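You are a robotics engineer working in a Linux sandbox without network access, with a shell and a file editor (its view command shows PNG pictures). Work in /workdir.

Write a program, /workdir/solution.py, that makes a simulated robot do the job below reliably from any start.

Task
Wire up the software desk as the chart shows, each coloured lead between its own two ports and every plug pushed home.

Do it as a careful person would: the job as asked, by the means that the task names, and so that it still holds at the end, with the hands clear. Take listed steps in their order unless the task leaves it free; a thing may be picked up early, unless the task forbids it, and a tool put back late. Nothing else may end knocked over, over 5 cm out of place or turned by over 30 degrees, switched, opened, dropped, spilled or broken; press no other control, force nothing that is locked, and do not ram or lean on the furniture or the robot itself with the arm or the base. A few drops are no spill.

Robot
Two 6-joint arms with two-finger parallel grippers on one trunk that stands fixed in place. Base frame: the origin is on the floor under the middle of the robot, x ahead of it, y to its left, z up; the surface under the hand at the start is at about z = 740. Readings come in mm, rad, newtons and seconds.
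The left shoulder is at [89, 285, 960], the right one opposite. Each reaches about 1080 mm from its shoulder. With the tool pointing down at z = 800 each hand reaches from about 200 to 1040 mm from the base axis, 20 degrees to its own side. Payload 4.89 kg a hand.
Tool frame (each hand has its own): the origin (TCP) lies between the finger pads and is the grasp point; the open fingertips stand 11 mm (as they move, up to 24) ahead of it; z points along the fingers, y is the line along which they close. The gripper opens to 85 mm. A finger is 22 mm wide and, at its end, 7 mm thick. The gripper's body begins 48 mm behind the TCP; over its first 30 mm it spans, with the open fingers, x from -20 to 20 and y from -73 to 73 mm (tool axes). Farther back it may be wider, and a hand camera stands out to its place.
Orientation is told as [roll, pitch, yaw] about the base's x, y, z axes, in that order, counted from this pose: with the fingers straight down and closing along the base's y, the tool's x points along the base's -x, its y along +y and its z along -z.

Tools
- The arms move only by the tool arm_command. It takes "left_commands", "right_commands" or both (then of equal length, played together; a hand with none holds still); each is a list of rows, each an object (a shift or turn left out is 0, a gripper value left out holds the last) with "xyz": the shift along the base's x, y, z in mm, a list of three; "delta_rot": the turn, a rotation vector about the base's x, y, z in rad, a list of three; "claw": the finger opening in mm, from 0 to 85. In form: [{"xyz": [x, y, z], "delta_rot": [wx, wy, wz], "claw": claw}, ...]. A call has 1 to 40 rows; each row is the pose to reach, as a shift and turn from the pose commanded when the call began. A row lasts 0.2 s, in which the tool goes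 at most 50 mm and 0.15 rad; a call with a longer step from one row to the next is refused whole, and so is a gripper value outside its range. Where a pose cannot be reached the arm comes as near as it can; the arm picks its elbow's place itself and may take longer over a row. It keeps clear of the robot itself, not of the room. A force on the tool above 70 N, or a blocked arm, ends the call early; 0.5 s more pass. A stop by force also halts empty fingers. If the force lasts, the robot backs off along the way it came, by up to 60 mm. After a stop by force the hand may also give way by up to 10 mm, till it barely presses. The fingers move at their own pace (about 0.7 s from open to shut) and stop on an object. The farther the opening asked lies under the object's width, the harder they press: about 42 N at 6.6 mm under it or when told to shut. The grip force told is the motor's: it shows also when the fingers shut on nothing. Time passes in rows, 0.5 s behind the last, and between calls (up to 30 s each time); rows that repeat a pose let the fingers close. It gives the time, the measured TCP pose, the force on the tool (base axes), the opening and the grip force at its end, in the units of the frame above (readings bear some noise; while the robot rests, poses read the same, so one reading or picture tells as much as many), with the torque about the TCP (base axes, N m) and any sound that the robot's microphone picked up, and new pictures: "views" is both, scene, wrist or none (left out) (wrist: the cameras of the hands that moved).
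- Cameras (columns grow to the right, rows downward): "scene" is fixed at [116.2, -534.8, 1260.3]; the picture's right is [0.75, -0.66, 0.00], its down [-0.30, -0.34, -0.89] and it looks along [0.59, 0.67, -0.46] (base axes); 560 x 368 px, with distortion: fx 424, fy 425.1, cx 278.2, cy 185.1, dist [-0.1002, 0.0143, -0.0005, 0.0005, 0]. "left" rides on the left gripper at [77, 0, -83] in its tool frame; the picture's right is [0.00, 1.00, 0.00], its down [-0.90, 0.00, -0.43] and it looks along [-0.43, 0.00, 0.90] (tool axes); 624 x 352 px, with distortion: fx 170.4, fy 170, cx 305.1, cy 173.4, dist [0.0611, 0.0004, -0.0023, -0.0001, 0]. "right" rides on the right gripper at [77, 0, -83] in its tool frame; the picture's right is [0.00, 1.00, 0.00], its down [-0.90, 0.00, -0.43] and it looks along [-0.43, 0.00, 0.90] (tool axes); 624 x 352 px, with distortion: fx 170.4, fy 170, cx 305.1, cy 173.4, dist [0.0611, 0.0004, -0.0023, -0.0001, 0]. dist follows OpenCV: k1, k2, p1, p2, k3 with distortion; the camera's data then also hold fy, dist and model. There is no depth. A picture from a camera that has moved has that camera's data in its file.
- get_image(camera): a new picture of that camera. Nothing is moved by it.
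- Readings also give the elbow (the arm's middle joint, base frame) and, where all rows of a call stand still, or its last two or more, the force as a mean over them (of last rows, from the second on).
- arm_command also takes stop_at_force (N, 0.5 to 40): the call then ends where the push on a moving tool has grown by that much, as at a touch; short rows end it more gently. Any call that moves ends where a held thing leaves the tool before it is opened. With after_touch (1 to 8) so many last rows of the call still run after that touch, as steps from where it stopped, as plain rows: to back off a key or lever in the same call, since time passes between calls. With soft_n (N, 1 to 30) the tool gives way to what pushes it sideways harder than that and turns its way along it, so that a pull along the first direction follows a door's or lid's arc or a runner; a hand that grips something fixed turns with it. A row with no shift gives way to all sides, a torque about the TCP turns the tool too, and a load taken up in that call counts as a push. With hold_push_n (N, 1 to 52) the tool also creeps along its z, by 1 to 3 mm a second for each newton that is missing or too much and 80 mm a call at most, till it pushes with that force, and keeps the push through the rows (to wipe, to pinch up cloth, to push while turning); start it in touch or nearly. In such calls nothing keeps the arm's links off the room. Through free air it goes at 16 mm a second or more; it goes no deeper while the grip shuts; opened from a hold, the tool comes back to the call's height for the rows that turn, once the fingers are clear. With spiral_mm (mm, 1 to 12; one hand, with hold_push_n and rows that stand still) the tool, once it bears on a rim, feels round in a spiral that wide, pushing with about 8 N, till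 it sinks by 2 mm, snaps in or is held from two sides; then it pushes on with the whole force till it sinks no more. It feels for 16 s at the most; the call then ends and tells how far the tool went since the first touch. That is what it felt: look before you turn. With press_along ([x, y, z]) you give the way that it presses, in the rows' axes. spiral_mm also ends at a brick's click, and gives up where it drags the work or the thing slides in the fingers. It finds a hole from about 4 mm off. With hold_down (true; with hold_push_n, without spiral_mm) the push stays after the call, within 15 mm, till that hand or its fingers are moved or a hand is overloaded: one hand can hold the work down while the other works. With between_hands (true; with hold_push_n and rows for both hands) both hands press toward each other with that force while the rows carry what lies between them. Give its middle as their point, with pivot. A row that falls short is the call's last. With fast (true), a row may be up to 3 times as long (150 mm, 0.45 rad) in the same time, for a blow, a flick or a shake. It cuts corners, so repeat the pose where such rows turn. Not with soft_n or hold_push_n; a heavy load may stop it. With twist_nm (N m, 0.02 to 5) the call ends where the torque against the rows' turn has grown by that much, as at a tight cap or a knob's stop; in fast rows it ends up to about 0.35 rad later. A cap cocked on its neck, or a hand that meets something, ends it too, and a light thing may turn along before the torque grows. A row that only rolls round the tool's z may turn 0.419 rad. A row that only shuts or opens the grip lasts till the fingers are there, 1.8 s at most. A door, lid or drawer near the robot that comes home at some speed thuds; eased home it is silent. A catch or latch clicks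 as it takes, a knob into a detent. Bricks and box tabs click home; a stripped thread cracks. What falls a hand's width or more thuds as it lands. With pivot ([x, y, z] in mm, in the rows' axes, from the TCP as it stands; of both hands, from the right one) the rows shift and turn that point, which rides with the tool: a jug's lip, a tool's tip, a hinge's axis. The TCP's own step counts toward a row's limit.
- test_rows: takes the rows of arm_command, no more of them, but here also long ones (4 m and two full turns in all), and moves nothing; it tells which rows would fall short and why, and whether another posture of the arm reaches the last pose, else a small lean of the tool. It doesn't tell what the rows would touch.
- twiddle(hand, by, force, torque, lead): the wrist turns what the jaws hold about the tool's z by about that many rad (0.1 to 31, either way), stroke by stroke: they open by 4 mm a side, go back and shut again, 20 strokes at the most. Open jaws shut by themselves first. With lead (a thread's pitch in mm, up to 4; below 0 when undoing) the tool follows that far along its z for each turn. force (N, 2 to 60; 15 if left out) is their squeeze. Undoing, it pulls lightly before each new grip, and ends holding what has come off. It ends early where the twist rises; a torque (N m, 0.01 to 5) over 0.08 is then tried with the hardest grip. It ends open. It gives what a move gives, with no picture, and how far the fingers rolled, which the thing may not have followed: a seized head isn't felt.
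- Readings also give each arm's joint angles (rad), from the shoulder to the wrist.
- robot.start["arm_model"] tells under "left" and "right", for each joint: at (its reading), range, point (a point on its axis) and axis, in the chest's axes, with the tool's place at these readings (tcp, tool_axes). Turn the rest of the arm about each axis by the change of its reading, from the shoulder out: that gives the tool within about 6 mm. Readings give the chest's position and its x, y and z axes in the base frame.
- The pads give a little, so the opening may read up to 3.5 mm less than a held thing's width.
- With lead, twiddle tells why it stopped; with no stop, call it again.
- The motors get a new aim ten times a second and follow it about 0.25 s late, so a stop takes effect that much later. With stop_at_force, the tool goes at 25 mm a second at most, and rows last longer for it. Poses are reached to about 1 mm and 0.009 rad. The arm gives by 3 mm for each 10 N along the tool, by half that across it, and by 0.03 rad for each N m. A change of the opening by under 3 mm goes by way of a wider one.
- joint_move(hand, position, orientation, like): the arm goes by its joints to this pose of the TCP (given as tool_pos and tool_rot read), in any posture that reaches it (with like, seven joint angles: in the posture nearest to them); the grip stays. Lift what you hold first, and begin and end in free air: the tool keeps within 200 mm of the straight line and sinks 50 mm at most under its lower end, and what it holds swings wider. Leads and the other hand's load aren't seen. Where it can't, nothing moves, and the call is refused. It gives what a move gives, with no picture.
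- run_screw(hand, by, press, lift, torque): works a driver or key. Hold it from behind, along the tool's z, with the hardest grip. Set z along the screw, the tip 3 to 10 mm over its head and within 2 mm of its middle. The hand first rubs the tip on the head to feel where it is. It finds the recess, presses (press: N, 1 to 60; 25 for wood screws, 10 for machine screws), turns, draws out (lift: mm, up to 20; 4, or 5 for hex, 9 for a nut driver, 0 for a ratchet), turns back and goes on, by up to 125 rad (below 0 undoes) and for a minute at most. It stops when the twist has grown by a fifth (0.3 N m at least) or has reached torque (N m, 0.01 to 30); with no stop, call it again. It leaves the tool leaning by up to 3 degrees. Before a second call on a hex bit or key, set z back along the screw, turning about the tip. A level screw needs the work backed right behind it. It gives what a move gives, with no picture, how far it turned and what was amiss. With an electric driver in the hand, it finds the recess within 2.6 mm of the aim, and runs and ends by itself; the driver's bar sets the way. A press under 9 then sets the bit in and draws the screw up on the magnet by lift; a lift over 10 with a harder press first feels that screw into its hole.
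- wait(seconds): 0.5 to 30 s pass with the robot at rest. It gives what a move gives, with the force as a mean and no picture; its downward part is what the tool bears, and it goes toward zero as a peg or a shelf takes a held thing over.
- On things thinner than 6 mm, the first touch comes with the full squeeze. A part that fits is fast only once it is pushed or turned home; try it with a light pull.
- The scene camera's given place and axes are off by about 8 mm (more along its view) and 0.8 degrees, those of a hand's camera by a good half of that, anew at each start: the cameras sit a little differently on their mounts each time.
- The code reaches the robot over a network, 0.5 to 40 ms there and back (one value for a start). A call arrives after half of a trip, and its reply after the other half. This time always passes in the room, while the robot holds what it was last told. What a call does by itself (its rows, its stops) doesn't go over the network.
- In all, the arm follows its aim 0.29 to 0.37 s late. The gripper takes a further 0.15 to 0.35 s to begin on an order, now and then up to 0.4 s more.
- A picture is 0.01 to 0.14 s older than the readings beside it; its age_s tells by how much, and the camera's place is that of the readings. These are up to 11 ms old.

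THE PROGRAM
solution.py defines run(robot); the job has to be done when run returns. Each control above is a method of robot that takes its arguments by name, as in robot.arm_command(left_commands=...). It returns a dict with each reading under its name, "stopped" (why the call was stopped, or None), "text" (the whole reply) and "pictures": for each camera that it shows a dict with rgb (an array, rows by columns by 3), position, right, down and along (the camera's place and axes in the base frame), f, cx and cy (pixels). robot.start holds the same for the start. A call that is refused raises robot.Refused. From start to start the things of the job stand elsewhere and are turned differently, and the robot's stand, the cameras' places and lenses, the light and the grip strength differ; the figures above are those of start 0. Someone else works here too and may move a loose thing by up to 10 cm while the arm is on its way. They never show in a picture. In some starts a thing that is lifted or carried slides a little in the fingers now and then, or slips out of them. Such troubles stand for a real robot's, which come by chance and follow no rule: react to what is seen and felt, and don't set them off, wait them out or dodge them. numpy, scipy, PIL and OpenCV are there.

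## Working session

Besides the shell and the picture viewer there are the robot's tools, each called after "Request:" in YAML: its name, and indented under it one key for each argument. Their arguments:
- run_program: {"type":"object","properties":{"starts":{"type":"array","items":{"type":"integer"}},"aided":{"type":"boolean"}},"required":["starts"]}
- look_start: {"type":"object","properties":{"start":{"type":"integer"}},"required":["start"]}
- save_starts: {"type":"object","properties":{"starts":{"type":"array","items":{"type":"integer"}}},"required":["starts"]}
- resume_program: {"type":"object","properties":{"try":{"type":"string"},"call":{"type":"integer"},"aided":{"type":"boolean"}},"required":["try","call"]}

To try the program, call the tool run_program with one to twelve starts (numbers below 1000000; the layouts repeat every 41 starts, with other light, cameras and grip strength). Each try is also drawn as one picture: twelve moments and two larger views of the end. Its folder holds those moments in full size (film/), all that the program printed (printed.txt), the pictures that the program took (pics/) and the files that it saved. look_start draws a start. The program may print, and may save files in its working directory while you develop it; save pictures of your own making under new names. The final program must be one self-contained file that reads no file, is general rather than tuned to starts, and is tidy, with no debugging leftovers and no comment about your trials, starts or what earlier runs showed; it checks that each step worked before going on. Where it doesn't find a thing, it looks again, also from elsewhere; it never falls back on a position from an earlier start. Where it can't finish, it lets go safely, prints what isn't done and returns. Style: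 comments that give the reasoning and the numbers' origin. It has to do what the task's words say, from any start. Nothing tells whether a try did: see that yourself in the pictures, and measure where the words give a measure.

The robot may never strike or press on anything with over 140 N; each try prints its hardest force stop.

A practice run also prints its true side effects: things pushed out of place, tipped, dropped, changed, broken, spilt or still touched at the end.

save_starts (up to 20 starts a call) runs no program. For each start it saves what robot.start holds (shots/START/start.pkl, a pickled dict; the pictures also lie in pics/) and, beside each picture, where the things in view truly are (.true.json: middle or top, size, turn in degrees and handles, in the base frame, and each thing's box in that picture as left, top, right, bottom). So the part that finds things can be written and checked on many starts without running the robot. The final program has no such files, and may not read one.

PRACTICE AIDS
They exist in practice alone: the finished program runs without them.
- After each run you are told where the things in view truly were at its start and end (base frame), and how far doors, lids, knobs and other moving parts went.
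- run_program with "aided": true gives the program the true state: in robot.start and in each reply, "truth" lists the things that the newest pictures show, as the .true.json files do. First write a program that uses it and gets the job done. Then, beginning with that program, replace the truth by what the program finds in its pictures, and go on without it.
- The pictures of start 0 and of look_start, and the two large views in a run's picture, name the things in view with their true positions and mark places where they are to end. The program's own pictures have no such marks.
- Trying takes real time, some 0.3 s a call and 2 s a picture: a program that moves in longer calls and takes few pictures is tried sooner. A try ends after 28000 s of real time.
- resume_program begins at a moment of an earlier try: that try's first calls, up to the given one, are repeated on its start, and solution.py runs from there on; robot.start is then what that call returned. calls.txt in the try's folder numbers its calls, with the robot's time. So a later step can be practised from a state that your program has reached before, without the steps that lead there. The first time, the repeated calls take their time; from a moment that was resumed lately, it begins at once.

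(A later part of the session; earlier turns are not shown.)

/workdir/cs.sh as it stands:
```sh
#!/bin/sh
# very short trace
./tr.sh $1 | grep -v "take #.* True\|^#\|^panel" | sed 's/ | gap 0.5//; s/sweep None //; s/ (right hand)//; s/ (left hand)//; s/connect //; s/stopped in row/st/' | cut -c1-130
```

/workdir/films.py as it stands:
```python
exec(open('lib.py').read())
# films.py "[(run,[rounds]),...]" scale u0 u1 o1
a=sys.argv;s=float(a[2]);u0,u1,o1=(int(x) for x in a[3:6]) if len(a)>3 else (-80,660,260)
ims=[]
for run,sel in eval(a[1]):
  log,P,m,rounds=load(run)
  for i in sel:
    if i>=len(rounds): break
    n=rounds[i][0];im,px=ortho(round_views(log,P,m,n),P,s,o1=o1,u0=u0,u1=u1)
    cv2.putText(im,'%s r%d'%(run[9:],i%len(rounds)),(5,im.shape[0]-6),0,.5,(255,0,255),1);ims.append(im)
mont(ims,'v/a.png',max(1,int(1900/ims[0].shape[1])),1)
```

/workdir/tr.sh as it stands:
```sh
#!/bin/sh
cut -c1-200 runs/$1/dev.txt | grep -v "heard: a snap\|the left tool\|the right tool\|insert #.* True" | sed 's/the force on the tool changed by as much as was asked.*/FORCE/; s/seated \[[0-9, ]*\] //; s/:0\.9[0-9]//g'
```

Request:
run_program:
  starts: [1,10,11,12,3,4,13,14,15,17,18,19]
  aided: true

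```text
start 1: the program ran to its end; ended at 828 s after 224 calls; force stops 0; side effects: none; picture: runs/017_start1/film.png
truly, at the start (base frame, mm): red patch lead middle [679.0, 123.0, 743.0]; red banana plug middle [805.0, 117.0, 745.0], turned -103.0 degrees; red banana plug middle [795.0, 74.0, 745.0], turned -103.0 degrees; black patch lead middle [680.0, 311.0, 743.0]; black banana plug middle [803.0, 286.0, 745.0], turned -111.0 degrees; black banana plug middle [787.0, 245.0, 745.0], turned -111.0 degrees; blue patch lead middle [578.0, -79.0, 744.0]; blue network plug middle [689.0, -27.0, 745.0], turned -75.0 degrees; blue network plug middle [702.0, -69.0, 746.0], turned -77.0 degrees; green patch lead middle [608.0, 38.0, 742.0]; green audio plug middle [731.0, 54.0, 744.0], turned -93.0 degrees; green audio plug middle [729.0, 11.0, 744.0], turned -93.0 degrees; yellow patch lead middle [563.0, -220.0, 742.0]; yellow barrel plug middle [685.0, -233.0, 745.0], turned -106.0 degrees; yellow usb plug middle [672.0, -275.0, 744.0], turned -106.0 degrees; white patch lead middle [681.0, -116.0, 742.0]
truly, at the end (base frame, mm): red patch lead middle [702.0, 231.0, 758.0]; red banana plug middle [822.0, 287.0, 772.0], turned -90.0 degrees; red banana plug middle [822.0, 173.0, 772.0], turned -90.0 degrees; black patch lead middle [702.0, 186.0, 757.0]; black banana plug middle [822.0, 241.0, 772.0], turned -90.0 degrees; black banana plug middle [822.0, 129.0, 772.0], turned -90.0 degrees; blue patch lead middle [714.0, -22.0, 761.0]; blue network plug middle [822.0, 85.0, 772.0], turned -90.0 degrees; blue network plug middle [822.0, -130.0, 772.0], turned -90.0 degrees; green patch lead middle [703.0, 5.0, 756.0]; green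 audio plug middle [823.0, 41.0, 772.0], turned -90.0 degrees; green audio plug middle [823.0, -21.0, 772.0], turned -90.0 degrees; yellow patch lead middle [710.0, -152.0, 758.0]; yellow barrel plug middle [821.0, -65.0, 772.0], turned -90.0 degrees; yellow usb plug middle [820.0, -243.0, 773.0], turned -91.0 degrees; white patch lead middle [705.0, -231.0, 755.0]
SUMMARY seated 12 tries {3: 2} tows 0 pops 0 clock 827 real 1558 cpu 229

start 10: the program ran to its end; ended at 1007 s after 265 calls; force stops 0; side effects: none; picture: runs/017_start10/film.png
truly, at the start (base frame, mm): red patch lead middle [630.0, 190.0, 743.0]; red banana plug middle [754.0, 171.0, 745.0], turned -109.0 degrees; red banana plug middle [740.0, 129.0, 745.0], turned -109.0 degrees; black patch lead middle [656.0, 272.0, 743.0]; black banana plug middle [780.0, 288.0, 745.0], turned -93.0 degrees; black banana plug middle [778.0, 244.0, 745.0], turned -93.0 degrees; blue patch lead middle [627.0, -44.0, 743.0]; blue network plug middle [748.0, -19.0, 745.0], turned -89.0 degrees; blue network plug middle [749.0, -64.0, 745.0], turned -89.0 degrees; green patch lead middle [585.0, 49.0, 742.0]; green audio plug middle [703.0, 87.0, 744.0], turned -82.0 degrees; green audio plug middle [709.0, 43.0, 744.0], turned -82.0 degrees; yellow patch lead middle [668.0, -236.0, 742.0]; yellow barrel plug middle [789.0, -220.0, 745.0], turned -94.0 degrees; yellow usb plug middle [786.0, -264.0, 744.0], turned -93.0 degrees; white patch lead middle [623.0, -239.0, 744.0]
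truly, at the end (base frame, mm): red patch lead middle [703.0, 222.0, 758.0]; red banana plug middle [822.0, 287.0, 772.0], turned -90.0 degrees; red banana plug middle [822.0, 173.0, 772.0], turned -90.0 degrees; black patch lead middle [705.0, 202.0, 756.0]; black banana plug middle [822.0, 241.0, 772.0], turned -90.0 degrees; black banana plug middle [822.0, 129.0, 772.0], turned -90.0 degrees; blue patch lead middle [715.0, -23.0, 758.0]; blue network plug middle [822.0, 85.0, 772.0], turned -90.0 degrees; blue network plug middle [822.0, -130.0, 772.0], turned -90.0 degrees; green patch lead middle [703.0, 6.0, 756.0]; green audio plug middle [823.0, 41.0, 772.0], turned -90.0 degrees; green audio plug middle [823.0, -21.0, 772.0], turned -89.0 degrees; yellow patch lead middle [709.0, -154.0, 759.0]; yellow barrel plug middle [821.0, -65.0, 772.0], turned -90.0 degrees; yellow usb plug middle [820.0, -243.0, 772.0], turned -90.0 degrees; white patch lead middle [705.0, -235.0, 758.0]
The white plug for hub 2: something was in the fingers' way.
SUMMARY seated 12 tries {11: 4} tows 2 pops 0 clock 1007 real 1869 cpu 349

start 11: the program ran to its end; ended at 1066 s after 319 calls; force stops 0; side effects: none; picture: runs/017_start11/film.png
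truly, at the start (base frame, mm): red patch lead middle [661.0, 257.0, 743.0]; red banana plug middle [788.0, 253.0, 745.0], turned -103.0 degrees; red banana plug middle [775.0, 211.0, 745.0], turned -98.0 degrees; black patch lead middle [597.0, 271.0, 744.0]; black banana plug middle [697.0, 348.0, 745.0], turned -65.0 degrees; black banana plug middle [715.0, 308.0, 745.0], turned -62.0 degrees; blue patch lead middle [642.0, -47.0, 745.0]; blue network plug middle [758.0, -15.0, 745.0], turned -77.0 degrees; blue network plug middle [767.0, -58.0, 745.0], turned -77.0 degrees; green patch lead middle [629.0, 132.0, 742.0]; green audio plug middle [752.0, 149.0, 744.0], turned -93.0 degrees; green audio plug middle [750.0, 105.0, 744.0], turned -93.0 degrees; yellow patch lead middle [677.0, -186.0, 742.0]; yellow barrel plug middle [776.0, -115.0, 745.0], turned -65.0 degrees; yellow usb plug middle [794.0, -156.0, 744.0], turned -65.0 degrees; white patch lead middle [579.0, -39.0, 742.0]
truly, at the end (base frame, mm): red patch lead middle [702.0, 278.0, 756.0]; red banana plug middle [822.0, 337.0, 772.0], turned -90.0 degrees; red banana plug middle [822.0, 223.0, 772.0], turned -90.0 degrees; black patch lead middle [702.0, 232.0, 757.0]; black banana plug middle [822.0, 291.0, 772.0], turned -90.0 degrees; black banana plug middle [822.0, 179.0, 772.0], turned -90.0 degrees; blue patch lead middle [715.0, 33.0, 761.0]; blue network plug middle [822.0, 135.0, 772.0], turned -90.0 degrees; blue network plug middle [822.0, -80.0, 772.0], turned -91.0 degrees; green patch lead middle [703.0, 57.0, 756.0]; green audio plug middle [823.0, 91.0, 772.0], turned -90.0 degrees; green audio plug middle [823.0, 29.0, 772.0], turned -90.0 degrees; yellow patch lead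 middle [709.0, -103.0, 760.0]; yellow barrel plug middle [821.0, -15.0, 772.0], turned -90.0 degrees; yellow usb plug middle [820.0, -193.0, 773.0], turned -91.0 degrees; white patch lead middle [705.0, -185.0, 758.0]
The black plug for tester -: it did not snap home.
SUMMARY seated 12 tries {3: 6} tows 4 pops 0 clock 1066 real 1859 cpu 286

start 12: the program ran to its end; ended at 813 s after 211 calls; force stops 0; side effects: none; picture: runs/017_start12/film.png
truly, at the start (base frame, mm): red patch lead middle [618.0, 11.0, 743.0]; red banana plug middle [726.0, 43.0, 745.0], turned -96.0 degrees; red banana plug middle [754.0, -7.0, 745.0], turned -87.0 degrees; black patch lead middle [471.0, 41.0, 743.0]; black banana plug middle [581.0, 100.0, 745.0], turned -70.0 degrees; black banana plug middle [596.0, 61.0, 745.0], turned -75.0 degrees; blue patch lead middle [575.0, -38.0, 746.0]; blue network plug middle [688.0, -90.0, 745.0], turned -121.0 degrees; blue network plug middle [661.0, -125.0, 745.0], turned -124.0 degrees; green patch lead middle [545.0, -7.0, 743.0]; green audio plug middle [672.0, -4.0, 744.0], turned -96.0 degrees; green audio plug middle [660.0, -42.0, 745.0], turned -94.0 degrees; yellow patch lead middle [631.0, -301.0, 742.0]; yellow barrel plug middle [753.0, -302.0, 745.0], turned -101.0 degrees; yellow usb plug middle [744.0, -345.0, 744.0], turned -101.0 degrees; white patch lead middle [526.0, -189.0, 742.0]
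truly, at the end (base frame, mm): red patch lead middle [652.0, 180.0, 757.0]; red banana plug middle [772.0, 237.0, 772.0], turned -90.0 degrees; red banana plug middle [772.0, 123.0, 772.0], turned -90.0 degrees; black patch lead middle [652.0, 137.0, 758.0]; black banana plug middle [772.0, 191.0, 772.0], turned -90.0 degrees; black banana plug middle [772.0, 79.0, 772.0], turned -90.0 degrees; blue patch lead middle [665.0, -71.0, 755.0]; blue network plug middle [772.0, 35.0, 772.0], turned -88.0 degrees; blue network plug middle [772.0, -179.0, 772.0], turned -91.0 degrees; green patch lead middle [654.0, -54.0, 755.0]; green audio plug middle [773.0, -9.0, 772.0], turned -90.0 degrees; green audio plug middle [773.0, -71.0, 772.0], turned -90.0 degrees; yellow patch lead middle [674.0, -237.0, 759.0]; yellow barrel plug middle [771.0, -115.0, 772.0], turned -89.0 degrees; yellow usb plug middle [770.0, -293.0, 772.0], turned -88.0 degrees; white patch lead middle [655.0, -280.0, 756.0]
SUMMARY seated 12 tries {} tows 0 pops 0 clock 812 real 1617 cpu 233

start 3: the program ran to its end; ended at 1122 s after 326 calls; force stops 0; side effects: none; picture: runs/017_start3/film.png
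truly, at the start (base frame, mm): red patch lead middle [633.0, 115.0, 743.0]; red banana plug middle [756.0, 142.0, 745.0], turned -88.0 degrees; red banana plug middle [757.0, 98.0, 745.0], turned -87.0 degrees; black patch lead middle [703.0, 223.0, 743.0]; black banana plug middle [810.0, 288.0, 745.0], turned -68.0 degrees; black banana plug middle [826.0, 248.0, 745.0], turned -68.0 degrees; blue patch lead middle [634.0, -69.0, 744.0]; blue network plug middle [752.0, -26.0, 745.0], turned -76.0 degrees; blue network plug middle [755.0, -67.0, 745.0], turned -82.0 degrees; green patch lead middle [711.0, 73.0, 742.0]; green audio plug middle [836.0, 90.0, 744.0], turned -115.0 degrees; green audio plug middle [818.0, 50.0, 744.0], turned -115.0 degrees; yellow patch lead middle [678.0, -204.0, 742.0]; yellow barrel plug middle [801.0, -225.0, 745.0], turned -119.0 degrees; yellow usb plug middle [779.0, -263.0, 744.0], turned -119.0 degrees; white patch lead middle [609.0, -129.0, 743.0]
truly, at the end (base frame, mm): red patch lead middle [753.0, 222.0, 758.0]; red banana plug middle [872.0, 287.0, 772.0], turned -90.0 degrees; red banana plug middle [872.0, 173.0, 772.0], turned -90.0 degrees; black patch lead middle [755.0, 202.0, 756.0]; black banana plug middle [872.0, 241.0, 772.0], turned -90.0 degrees; black banana plug middle [872.0, 129.0, 772.0], turned -90.0 degrees; blue patch lead middle [773.0, -48.0, 759.0]; blue network plug middle [872.0, 85.0, 772.0], turned -89.0 degrees; blue network plug middle [872.0, -130.0, 773.0], turned -90.0 degrees; green patch lead middle [768.0, -34.0, 754.0]; green audio plug middle [873.0, 41.0, 772.0], turned -90.0 degrees; green audio plug middle [873.0, -21.0, 772.0], turned -89.0 degrees; yellow patch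 lead middle [763.0, -171.0, 756.0]; yellow barrel plug middle [871.0, -65.0, 772.0], turned -89.0 degrees; yellow usb plug middle [870.0, -243.0, 772.0], turned -89.0 degrees; white patch lead middle [763.0, -201.0, 758.0]
The blue plug for flasher SERVICE: it did not snap home.
The blue plug for flasher SERVICE: the fingers closed on 0.1 mm.
The blue plug for flasher SERVICE: the fingers closed on 0.0 mm.
SUMMARY seated 12 tries {4: 2, 8: 4} tows 1 pops 0 clock 1121 real 1987 cpu 279

start 4: the program ran to its end; ended at 796 s after 202 calls; force stops 0; side effects: none; picture: runs/017_start4/film.png
truly, at the start (base frame, mm): red patch lead middle [544.0, 23.0, 743.0]; red banana plug middle [654.0, 84.0, 745.0], turned -71.0 degrees; red banana plug middle [668.0, 42.0, 745.0], turned -71.0 degrees; black patch lead middle [521.0, 186.0, 743.0]; black banana plug middle [646.0, 186.0, 745.0], turned -100.0 degrees; black banana plug middle [639.0, 143.0, 745.0], turned -100.0 degrees; blue patch lead middle [555.0, -200.0, 743.0]; blue network plug middle [666.0, -145.0, 745.0], turned -70.0 degrees; blue network plug middle [677.0, -187.0, 745.0], turned -77.0 degrees; green patch lead middle [588.0, -76.0, 742.0]; green audio plug middle [700.0, -21.0, 744.0], turned -74.0 degrees; green audio plug middle [712.0, -63.0, 744.0], turned -74.0 degrees; yellow patch lead middle [580.0, -318.0, 742.0]; yellow barrel plug middle [704.0, -319.0, 745.0], turned -124.0 degrees; yellow usb plug middle [679.0, -355.0, 744.0], turned -124.0 degrees; white patch lead middle [497.0, -282.0, 742.0]
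truly, at the end (base frame, mm): red patch lead middle [652.0, 130.0, 757.0]; red banana plug middle [772.0, 187.0, 772.0], turned -90.0 degrees; red banana plug middle [772.0, 73.0, 772.0], turned -90.0 degrees; black patch lead middle [652.0, 84.0, 757.0]; black banana plug middle [772.0, 141.0, 772.0], turned -90.0 degrees; black banana plug middle [772.0, 29.0, 772.0], turned -90.0 degrees; blue patch lead middle [665.0, -122.0, 758.0]; blue network plug middle [772.0, -15.0, 772.0], turned -90.0 degrees; blue network plug middle [772.0, -230.0, 772.0], turned -90.0 degrees; green patch lead middle [653.0, -91.0, 756.0]; green audio plug middle [773.0, -59.0, 772.0], turned -90.0 degrees; green audio plug middle [773.0, -121.0, 772.0], turned -90.0 degrees; yellow patch lead middle [671.0, -286.0, 761.0]; yellow barrel plug middle [771.0, -165.0, 772.0], turned -89.0 degrees; yellow usb plug middle [770.0, -343.0, 773.0], turned -90.0 degrees; white patch lead middle [655.0, -327.0, 759.0]
SUMMARY seated 12 tries {} tows 0 pops 0 clock 796 real 1479 cpu 230

start 13: the program ran to its end; ended at 750 s after 207 calls; force stops 0; side effects: none; picture: runs/017_start13/film.png
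truly, at the start (base frame, mm): red patch lead middle [569.0, 141.0, 743.0]; red banana plug middle [692.0, 166.0, 745.0], turned -89.0 degrees; red banana plug middle [693.0, 122.0, 745.0], turned -89.0 degrees; black patch lead middle [575.0, 273.0, 743.0]; black banana plug middle [699.0, 294.0, 745.0], turned -91.0 degrees; black banana plug middle [699.0, 250.0, 745.0], turned -91.0 degrees; blue patch lead middle [588.0, 4.0, 743.0]; blue network plug middle [711.0, -13.0, 745.0], turned -109.0 degrees; blue network plug middle [697.0, -54.0, 745.0], turned -109.0 degrees; green patch lead middle [615.0, 71.0, 742.0]; green audio plug middle [737.0, 91.0, 744.0], turned -90.0 degrees; green audio plug middle [737.0, 47.0, 744.0], turned -90.0 degrees; yellow patch lead middle [615.0, -262.0, 742.0]; yellow barrel plug middle [730.0, -223.0, 745.0], turned -82.0 degrees; yellow usb plug middle [736.0, -267.0, 744.0], turned -82.0 degrees; white patch lead middle [538.0, -88.0, 742.0]
truly, at the end (base frame, mm): red patch lead middle [655.0, 212.0, 755.0]; red banana plug middle [772.0, 287.0, 772.0], turned -90.0 degrees; red banana plug middle [772.0, 173.0, 772.0], turned -90.0 degrees; black patch lead middle [653.0, 192.0, 758.0]; black banana plug middle [772.0, 241.0, 772.0], turned -90.0 degrees; black banana plug middle [772.0, 129.0, 772.0], turned -90.0 degrees; blue patch lead middle [665.0, -23.0, 759.0]; blue network plug middle [772.0, 85.0, 773.0], turned -90.0 degrees; blue network plug middle [773.0, -130.0, 772.0], turned -90.0 degrees; green patch lead middle [653.0, 8.0, 756.0]; green audio plug middle [773.0, 41.0, 772.0], turned -90.0 degrees; green audio plug middle [773.0, -21.0, 772.0], turned -89.0 degrees; yellow patch lead middle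 [710.0, -205.0, 769.0]; yellow barrel plug middle [771.0, -65.0, 772.0], turned -90.0 degrees; yellow usb plug middle [770.0, -244.0, 772.0], turned -84.0 degrees; white patch lead middle [655.0, -232.0, 757.0]
SUMMARY seated 12 tries {} tows 0 pops 0 clock 750 real 1417 cpu 201

start 14: the program ran to its end; ended at 775 s after 209 calls; force stops 0; side effects: none; picture: runs/017_start14/film.png
truly, at the start (base frame, mm): red patch lead middle [682.0, 61.0, 743.0]; red banana plug middle [779.0, 139.0, 745.0], turned -64.0 degrees; red banana plug middle [801.0, 101.0, 745.0], turned -61.0 degrees; black patch lead middle [673.0, 232.0, 743.0]; black banana plug middle [798.0, 244.0, 745.0], turned -95.0 degrees; black banana plug middle [794.0, 200.0, 745.0], turned -95.0 degrees; blue patch lead middle [586.0, -70.0, 743.0]; blue network plug middle [684.0, 5.0, 745.0], turned -63.0 degrees; blue network plug middle [704.0, -34.0, 745.0], turned -63.0 degrees; green patch lead middle [669.0, 81.0, 745.0]; green audio plug middle [787.0, 43.0, 745.0], turned -118.0 degrees; green audio plug middle [768.0, 4.0, 745.0], turned -116.0 degrees; yellow patch lead middle [683.0, -201.0, 742.0]; yellow barrel plug middle [801.0, -231.0, 745.0], turned -115.0 degrees; yellow usb plug middle [782.0, -271.0, 744.0], turned -115.0 degrees; white patch lead middle [678.0, -68.0, 746.0]
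truly, at the end (base frame, mm): red patch lead middle [702.0, 281.0, 757.0]; red banana plug middle [822.0, 337.0, 772.0], turned -90.0 degrees; red banana plug middle [822.0, 223.0, 772.0], turned -90.0 degrees; black patch lead middle [702.0, 236.0, 757.0]; black banana plug middle [822.0, 291.0, 772.0], turned -90.0 degrees; black banana plug middle [822.0, 179.0, 772.0], turned -90.0 degrees; blue patch lead middle [714.0, 28.0, 761.0]; blue network plug middle [822.0, 135.0, 772.0], turned -90.0 degrees; blue network plug middle [822.0, -80.0, 772.0], turned -90.0 degrees; green patch lead middle [703.0, 53.0, 756.0]; green audio plug middle [823.0, 91.0, 772.0], turned -90.0 degrees; green audio plug middle [823.0, 29.0, 772.0], turned -90.0 degrees; yellow patch lead middle [711.0, -118.0, 760.0]; yellow barrel plug middle [821.0, -15.0, 772.0], turned -90.0 degrees; yellow usb plug middle [820.0, -193.0, 772.0], turned -89.0 degrees; white patch lead middle [711.0, -156.0, 762.0]
SUMMARY seated 12 tries {} tows 0 pops 0 clock 775 real 1461 cpu 223

start 15: the program ran to its end; ended at 1148 s after 274 calls; force stops 0; side effects: none; picture: runs/017_start15/film.png
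truly, at the start (base frame, mm): red patch lead middle [668.0, 107.0, 743.0]; red banana plug middle [793.0, 122.0, 745.0], turned -93.0 degrees; red banana plug middle [790.0, 78.0, 745.0], turned -93.0 degrees; black patch lead middle [650.0, 280.0, 743.0]; black banana plug middle [774.0, 250.0, 745.0], turned -118.0 degrees; black banana plug middle [753.0, 211.0, 745.0], turned -118.0 degrees; blue patch lead middle [673.0, -84.0, 744.0]; blue network plug middle [794.0, -81.0, 746.0], turned -93.0 degrees; blue network plug middle [793.0, -97.0, 745.0], turned -91.0 degrees; green patch lead middle [690.0, -44.0, 744.0]; green audio plug middle [775.0, 34.0, 744.0], turned -67.0 degrees; green audio plug middle [815.0, -1.0, 744.0], turned -63.0 degrees; yellow patch lead middle [725.0, -370.0, 742.0]; yellow barrel plug middle [827.0, -323.0, 745.0], turned -58.0 degrees; yellow usb plug middle [850.0, -361.0, 744.0], turned -58.0 degrees; white patch lead middle [604.0, -230.0, 742.0]
truly, at the end (base frame, mm): red patch lead middle [754.0, 164.0, 758.0]; red banana plug middle [872.0, 237.0, 772.0], turned -90.0 degrees; red banana plug middle [872.0, 123.0, 772.0], turned -90.0 degrees; black patch lead middle [753.0, 145.0, 757.0]; black banana plug middle [872.0, 191.0, 772.0], turned -90.0 degrees; black banana plug middle [872.0, 79.0, 772.0], turned -90.0 degrees; blue patch lead middle [766.0, -68.0, 757.0]; blue network plug middle [873.0, 35.0, 772.0], turned -90.0 degrees; blue network plug middle [872.0, -180.0, 772.0], turned -90.0 degrees; green patch lead middle [762.0, -21.0, 764.0]; green audio plug middle [873.0, -9.0, 772.0], turned -90.0 degrees; green audio plug middle [873.0, -71.0, 772.0], turned -90.0 degrees; yellow patch lead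 middle [761.0, -192.0, 757.0]; yellow barrel plug middle [871.0, -115.0, 772.0], turned -90.0 degrees; yellow usb plug middle [870.0, -293.0, 772.0], turned -90.0 degrees; white patch lead middle [757.0, -271.0, 759.0]
The white plug for hub 2: it no longer lay where it was seen.
The blue plug for tester SERVICE: its lead caught on the way.
SUMMARY seated 12 tries {3: 2, 4: 3, 9: 2, 11: 3} tows 4 pops 0 clock 1148 real 2002 cpu 392

start 17: the program ran to its end; ended at 963 s after 272 calls; force stops 0; side effects: none; picture: runs/017_start17/film.png
truly, at the start (base frame, mm): red patch lead middle [650.0, 176.0, 745.0]; red banana plug middle [776.0, 155.0, 745.0], turned -111.0 degrees; red banana plug middle [755.0, 110.0, 745.0], turned -109.0 degrees; black patch lead middle [719.0, 186.0, 743.0]; black banana plug middle [829.0, 248.0, 745.0], turned -75.0 degrees; black banana plug middle [843.0, 207.0, 745.0], turned -70.0 degrees; blue patch lead middle [614.0, -39.0, 745.0]; blue network plug middle [739.0, -60.0, 746.0], turned -108.0 degrees; blue network plug middle [712.0, -114.0, 746.0], turned -115.0 degrees; green patch lead middle [647.0, -15.0, 743.0]; green audio plug middle [747.0, 58.0, 744.0], turned -64.0 degrees; green audio plug middle [767.0, 19.0, 744.0], turned -62.0 degrees; yellow patch lead middle [632.0, -261.0, 744.0]; yellow barrel plug middle [748.0, -311.0, 745.0], turned -124.0 degrees; yellow usb plug middle [716.0, -343.0, 744.0], turned -122.0 degrees; white patch lead middle [689.0, -266.0, 743.0]
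truly, at the end (base frame, mm): red patch lead middle [753.0, 173.0, 758.0]; red banana plug middle [872.0, 237.0, 772.0], turned -90.0 degrees; red banana plug middle [872.0, 123.0, 772.0], turned -90.0 degrees; black patch lead middle [755.0, 154.0, 755.0]; black banana plug middle [872.0, 191.0, 772.0], turned -90.0 degrees; black banana plug middle [872.0, 79.0, 772.0], turned -90.0 degrees; blue patch lead middle [748.0, -133.0, 755.0]; blue network plug middle [859.0, -123.0, 746.0], turned -91.0 degrees; blue network plug middle [873.0, -180.0, 772.0], turned -91.0 degrees; green patch lead middle [766.0, -84.0, 758.0]; green audio plug middle [873.0, -9.0, 772.0], turned -88.0 degrees; green audio plug middle [873.0, -71.0, 772.0], turned -89.0 degrees; yellow patch lead middle [761.0, -217.0, 758.0]; yellow barrel plug middle [871.0, -115.0, 772.0], turned -89.0 degrees; yellow usb plug middle [871.0, -293.0, 772.0], turned -90.0 degrees; white patch lead middle [762.0, -252.0, 756.0]
Not done: blue to tester SERVICE.
SUMMARY seated 11 tries {0: 2, 4: 2, 10: 2} tows 4 pops 0 clock 962 real 1673 cpu 267

start 18: the program ran to its end; ended at 1135 s after 333 calls; force stops 0; side effects: none; picture: runs/017_start18/film.png
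truly, at the start (base frame, mm): red patch lead middle [648.0, 203.0, 743.0]; red banana plug middle [771.0, 172.0, 745.0], turned -110.0 degrees; red banana plug middle [751.0, 133.0, 745.0], turned -115.0 degrees; black patch lead middle [599.0, 259.0, 743.0]; black banana plug middle [721.0, 297.0, 745.0], turned -82.0 degrees; black banana plug middle [721.0, 259.0, 745.0], turned -79.0 degrees; blue patch lead middle [582.0, -84.0, 743.0]; blue network plug middle [687.0, -18.0, 745.0], turned -68.0 degrees; blue network plug middle [703.0, -59.0, 745.0], turned -68.0 degrees; green patch lead middle [659.0, 42.0, 742.0]; green audio plug middle [779.0, 74.0, 744.0], turned -85.0 degrees; green audio plug middle [783.0, 30.0, 744.0], turned -85.0 degrees; yellow patch lead middle [696.0, -210.0, 743.0]; yellow barrel plug middle [811.0, -161.0, 745.0], turned -91.0 degrees; yellow usb plug middle [810.0, -205.0, 744.0], turned -91.0 degrees; white patch lead middle [629.0, -230.0, 742.0]
truly, at the end (base frame, mm): red patch lead middle [704.0, 214.0, 756.0]; red banana plug middle [822.0, 287.0, 772.0], turned -90.0 degrees; red banana plug middle [822.0, 173.0, 772.0], turned -90.0 degrees; black patch lead middle [703.0, 194.0, 758.0]; black banana plug middle [822.0, 241.0, 772.0], turned -90.0 degrees; black banana plug middle [822.0, 129.0, 772.0], turned -90.0 degrees; blue patch lead middle [714.0, -19.0, 761.0]; blue network plug middle [822.0, 85.0, 772.0], turned -90.0 degrees; blue network plug middle [822.0, -130.0, 772.0], turned -90.0 degrees; green patch lead middle [703.0, 9.0, 756.0]; green audio plug middle [823.0, 41.0, 772.0], turned -90.0 degrees; green audio plug middle [823.0, -21.0, 772.0], turned -90.0 degrees; yellow patch lead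 middle [718.0, -183.0, 760.0]; yellow barrel plug middle [821.0, -65.0, 772.0], turned -89.0 degrees; yellow usb plug middle [820.0, -243.0, 772.0], turned -89.0 degrees; white patch lead middle [706.0, -225.0, 757.0]
The black plug for tester -: the fingers closed on 0.1 mm.
The black plug for tester -: it did not snap home.
SUMMARY seated 12 tries {3: 5, 4: 3} tows 4 pops 0 clock 1135 real 1912 cpu 283

start 19: the program ran to its end; ended at 750 s after 210 calls; force stops 0; side effects: none; picture: runs/017_start19/film.png
truly, at the start (base frame, mm): red patch lead middle [623.0, 155.0, 743.0]; red banana plug middle [739.0, 106.0, 745.0], turned -123.0 degrees; red banana plug middle [715.0, 69.0, 745.0], turned -123.0 degrees; black patch lead middle [588.0, 247.0, 743.0]; black banana plug middle [713.0, 238.0, 745.0], turned -104.0 degrees; black banana plug middle [703.0, 196.0, 745.0], turned -104.0 degrees; blue patch lead middle [543.0, -96.0, 743.0]; blue network plug middle [667.0, -98.0, 745.0], turned -101.0 degrees; blue network plug middle [658.0, -141.0, 745.0], turned -101.0 degrees; green patch lead middle [600.0, 7.0, 742.0]; green audio plug middle [723.0, -5.0, 744.0], turned -106.0 degrees; green audio plug middle [711.0, -47.0, 744.0], turned -106.0 degrees; yellow patch lead middle [507.0, -347.0, 742.0]; yellow barrel plug middle [622.0, -308.0, 745.0], turned -82.0 degrees; yellow usb plug middle [628.0, -352.0, 744.0], turned -82.0 degrees; white patch lead middle [633.0, -259.0, 742.0]
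truly, at the end (base frame, mm): red patch lead middle [657.0, 156.0, 756.0]; red banana plug middle [772.0, 237.0, 772.0], turned -89.0 degrees; red banana plug middle [772.0, 123.0, 772.0], turned -90.0 degrees; black patch lead middle [652.0, 141.0, 758.0]; black banana plug middle [772.0, 191.0, 772.0], turned -90.0 degrees; black banana plug middle [772.0, 79.0, 772.0], turned -90.0 degrees; blue patch lead middle [665.0, -73.0, 758.0]; blue network plug middle [772.0, 35.0, 773.0], turned -90.0 degrees; blue network plug middle [772.0, -180.0, 772.0], turned -90.0 degrees; green patch lead middle [653.0, -42.0, 756.0]; green audio plug middle [773.0, -9.0, 772.0], turned -90.0 degrees; green audio plug middle [773.0, -71.0, 772.0], turned -90.0 degrees; yellow patch lead middle [661.0, -211.0, 760.0]; yellow barrel plug middle [771.0, -115.0, 772.0], turned -90.0 degrees; yellow usb plug middle [770.0, -293.0, 773.0], turned -90.0 degrees; white patch lead middle [667.0, -244.0, 759.0]
SUMMARY seated 12 tries {} tows 0 pops 0 clock 749 real 1434 cpu 192
```

```bash
cd /workdir && for s in 17 3; do echo "== $s"; ./cs.sh 017_start$s | head -70; done; python films.py "[('017_start17',range(0,16))]" 0.8
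```

```text
== 17
  3 black left (34,45,5) yaw 19 back 19.5 tilt 10 sw 0 open 20 cost 0.5
  1 black left (-6,58,5) yaw 30 back 19.5 tilt 10 sw 0 open 20 cost 0.5
  11 white right (478,78,4) yaw 23 back 16.5 tilt 10 sw 0 open 26 cost 1.1
  9 white right (424,78,3) yaw 29 back 16.5 tilt 10 sw 0 open 22 cost 1.9
     #80 st 11: FORCE
     #86 st 10: FORCE
     #94 st 10: FORCE
  PART 10 (611,129,24) None
  7 yellow right (594,113,5) yaw -40 back 16.5 tilt 15 sw 0 open 16 cost 5.8
     #124 st 10: FORCE
     #130 st 10: FORCE
     #136 st 10: FORCE
  PART 0 (126,133,24) None
  0 red left (116,127,5) yaw -10 back 22.5 tilt 10 sw 0 open 16 cost 4.8
  2 red left (168,81,5) yaw -35 back 19.5 tilt 10 sw 0 open 20 cost 3.5
  8 blue right (348,173,6) yaw -24 | gap 4.4 back 22.5 tilt 10 sw 0 open 24 cost 7.7
  6 green right (222,114,4) yaw 69 back 16.5 tilt 15 sw 0 open 19 cost 1.2
  10 yellow right (618,124,4) yaw -64 back 16.5 tilt 0 sw 0 open 26 cost 5.3
  TOW 4 (349,159,24) (353,214,31) None
  5 green right (201,153,4) yaw 75 back 16.5 tilt 15 sw 0 open 19 cost 1.2
     #258 st 6: FORCE
  TOW 4 (327,120,24) (411,182,31) None
     #260 st 6: FORCE
Not done: blue to tester SERVICE.
SUMMARY seated 11 tries {0: 2, 4: 2, 10: 2} tows 4 pops 0 clock 962 real 1673 cpu 267
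== 3
  6 green right (235,68,4) yaw -24 back 16.5 tilt 15 sw 0 open 19 cost 1.2
  3 black left (43,62,5) yaw 21 back 19.5 tilt 10 sw 0 open 20 cost 0.5
  1 black left (3,77,5) yaw 33 back 19.5 tilt 10 sw 0 open 20 cost 0.5
  5 green left (197,51,4) yaw 3 back 16.5 tilt 15 sw 0 open 19 cost 1.5
  7 yellow right (510,83,5) yaw -28 back 19.5 tilt 15 sw 0 open 20 cost 1.1
  10 yellow right (548,101,4) yaw -46 back 16.5 tilt 10 sw 0 open 26 cost 1.1
  11 white right (473,163,4) yaw -20 sweep [8. 9.] back 16.5 tilt 10 sw 0 open 26 cost 7.5
  9 white right (393,141,6) yaw 6 DIP-1| gap 0.5 back 16.5 tilt 15 sw 0 open 22 cost 2.4
  8 blue right (366,146,18) yaw 29 DIP36| gap 4.4 back 22.5 tilt 15 sw 0 open 24 cost 5.1
     #170 st 2: FORCE
     #171 st 2: FORCE
     #172 st 2: FORCE
     #175 st 2: FORCE
     #176 st 2: FORCE
     #177 st 2: FORCE
    insert #179 False past home [-19.7  -0.5   2.8] w 14.9
     #182 st 10: FORCE
The blue plug for flasher SERVICE: it did not snap home.
  0 red left (145,133,5) yaw 2 sweep [ 8. 21.] back 19.5 tilt 10 sw 0 open 20 cost 7.4
  2 red left (199,115,5) yaw -51 back 19.5 tilt 10 sw 0 open 20 cost 0.5
     #228 st 9: FORCE
     #234 st 8: FORCE
     #241 st 8: FORCE
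  PART 4 (325,138,24) None
  8 blue right (333,121,8) yaw 59 DIP10| gap 0.5 sweep [-7. 10.] back 19.5 tilt 21 sw 0 open 24 cost 9.5
     #258 st 4: FORCE
     #260 st 3: FORCE
The blue plug for flasher SERVICE: the fingers closed on 0.1 mm.
  4 blue left (314,147,6) yaw 66 | gap 4.4 sweep [-4. 11.] back 22.5 tilt 10 sw 0 open 24 cost 13.3
  8 blue right (321,98,10) yaw 78 DIP18| gap 0.5 sweep [-14.  -9.] back 25.5 tilt 21 sw 0 open 24 cost 10.0
     #295 st 6: FORCE
     #297 st 3: FORCE
The blue plug for flasher SERVICE: the fingers closed on 0.0 mm.
  8 blue right (318,97,9) yaw 77 DIP13| gap 0.5 sweep [-19. -12.] back 22.5 tilt 21 sw 0 open 24 cost 9.8
All twelve plugs are home.
SUMMARY seated 12 tries {4: 2, 8: 4} tows 1 pops 0 clock 1121 real 1987 cpu 279
```

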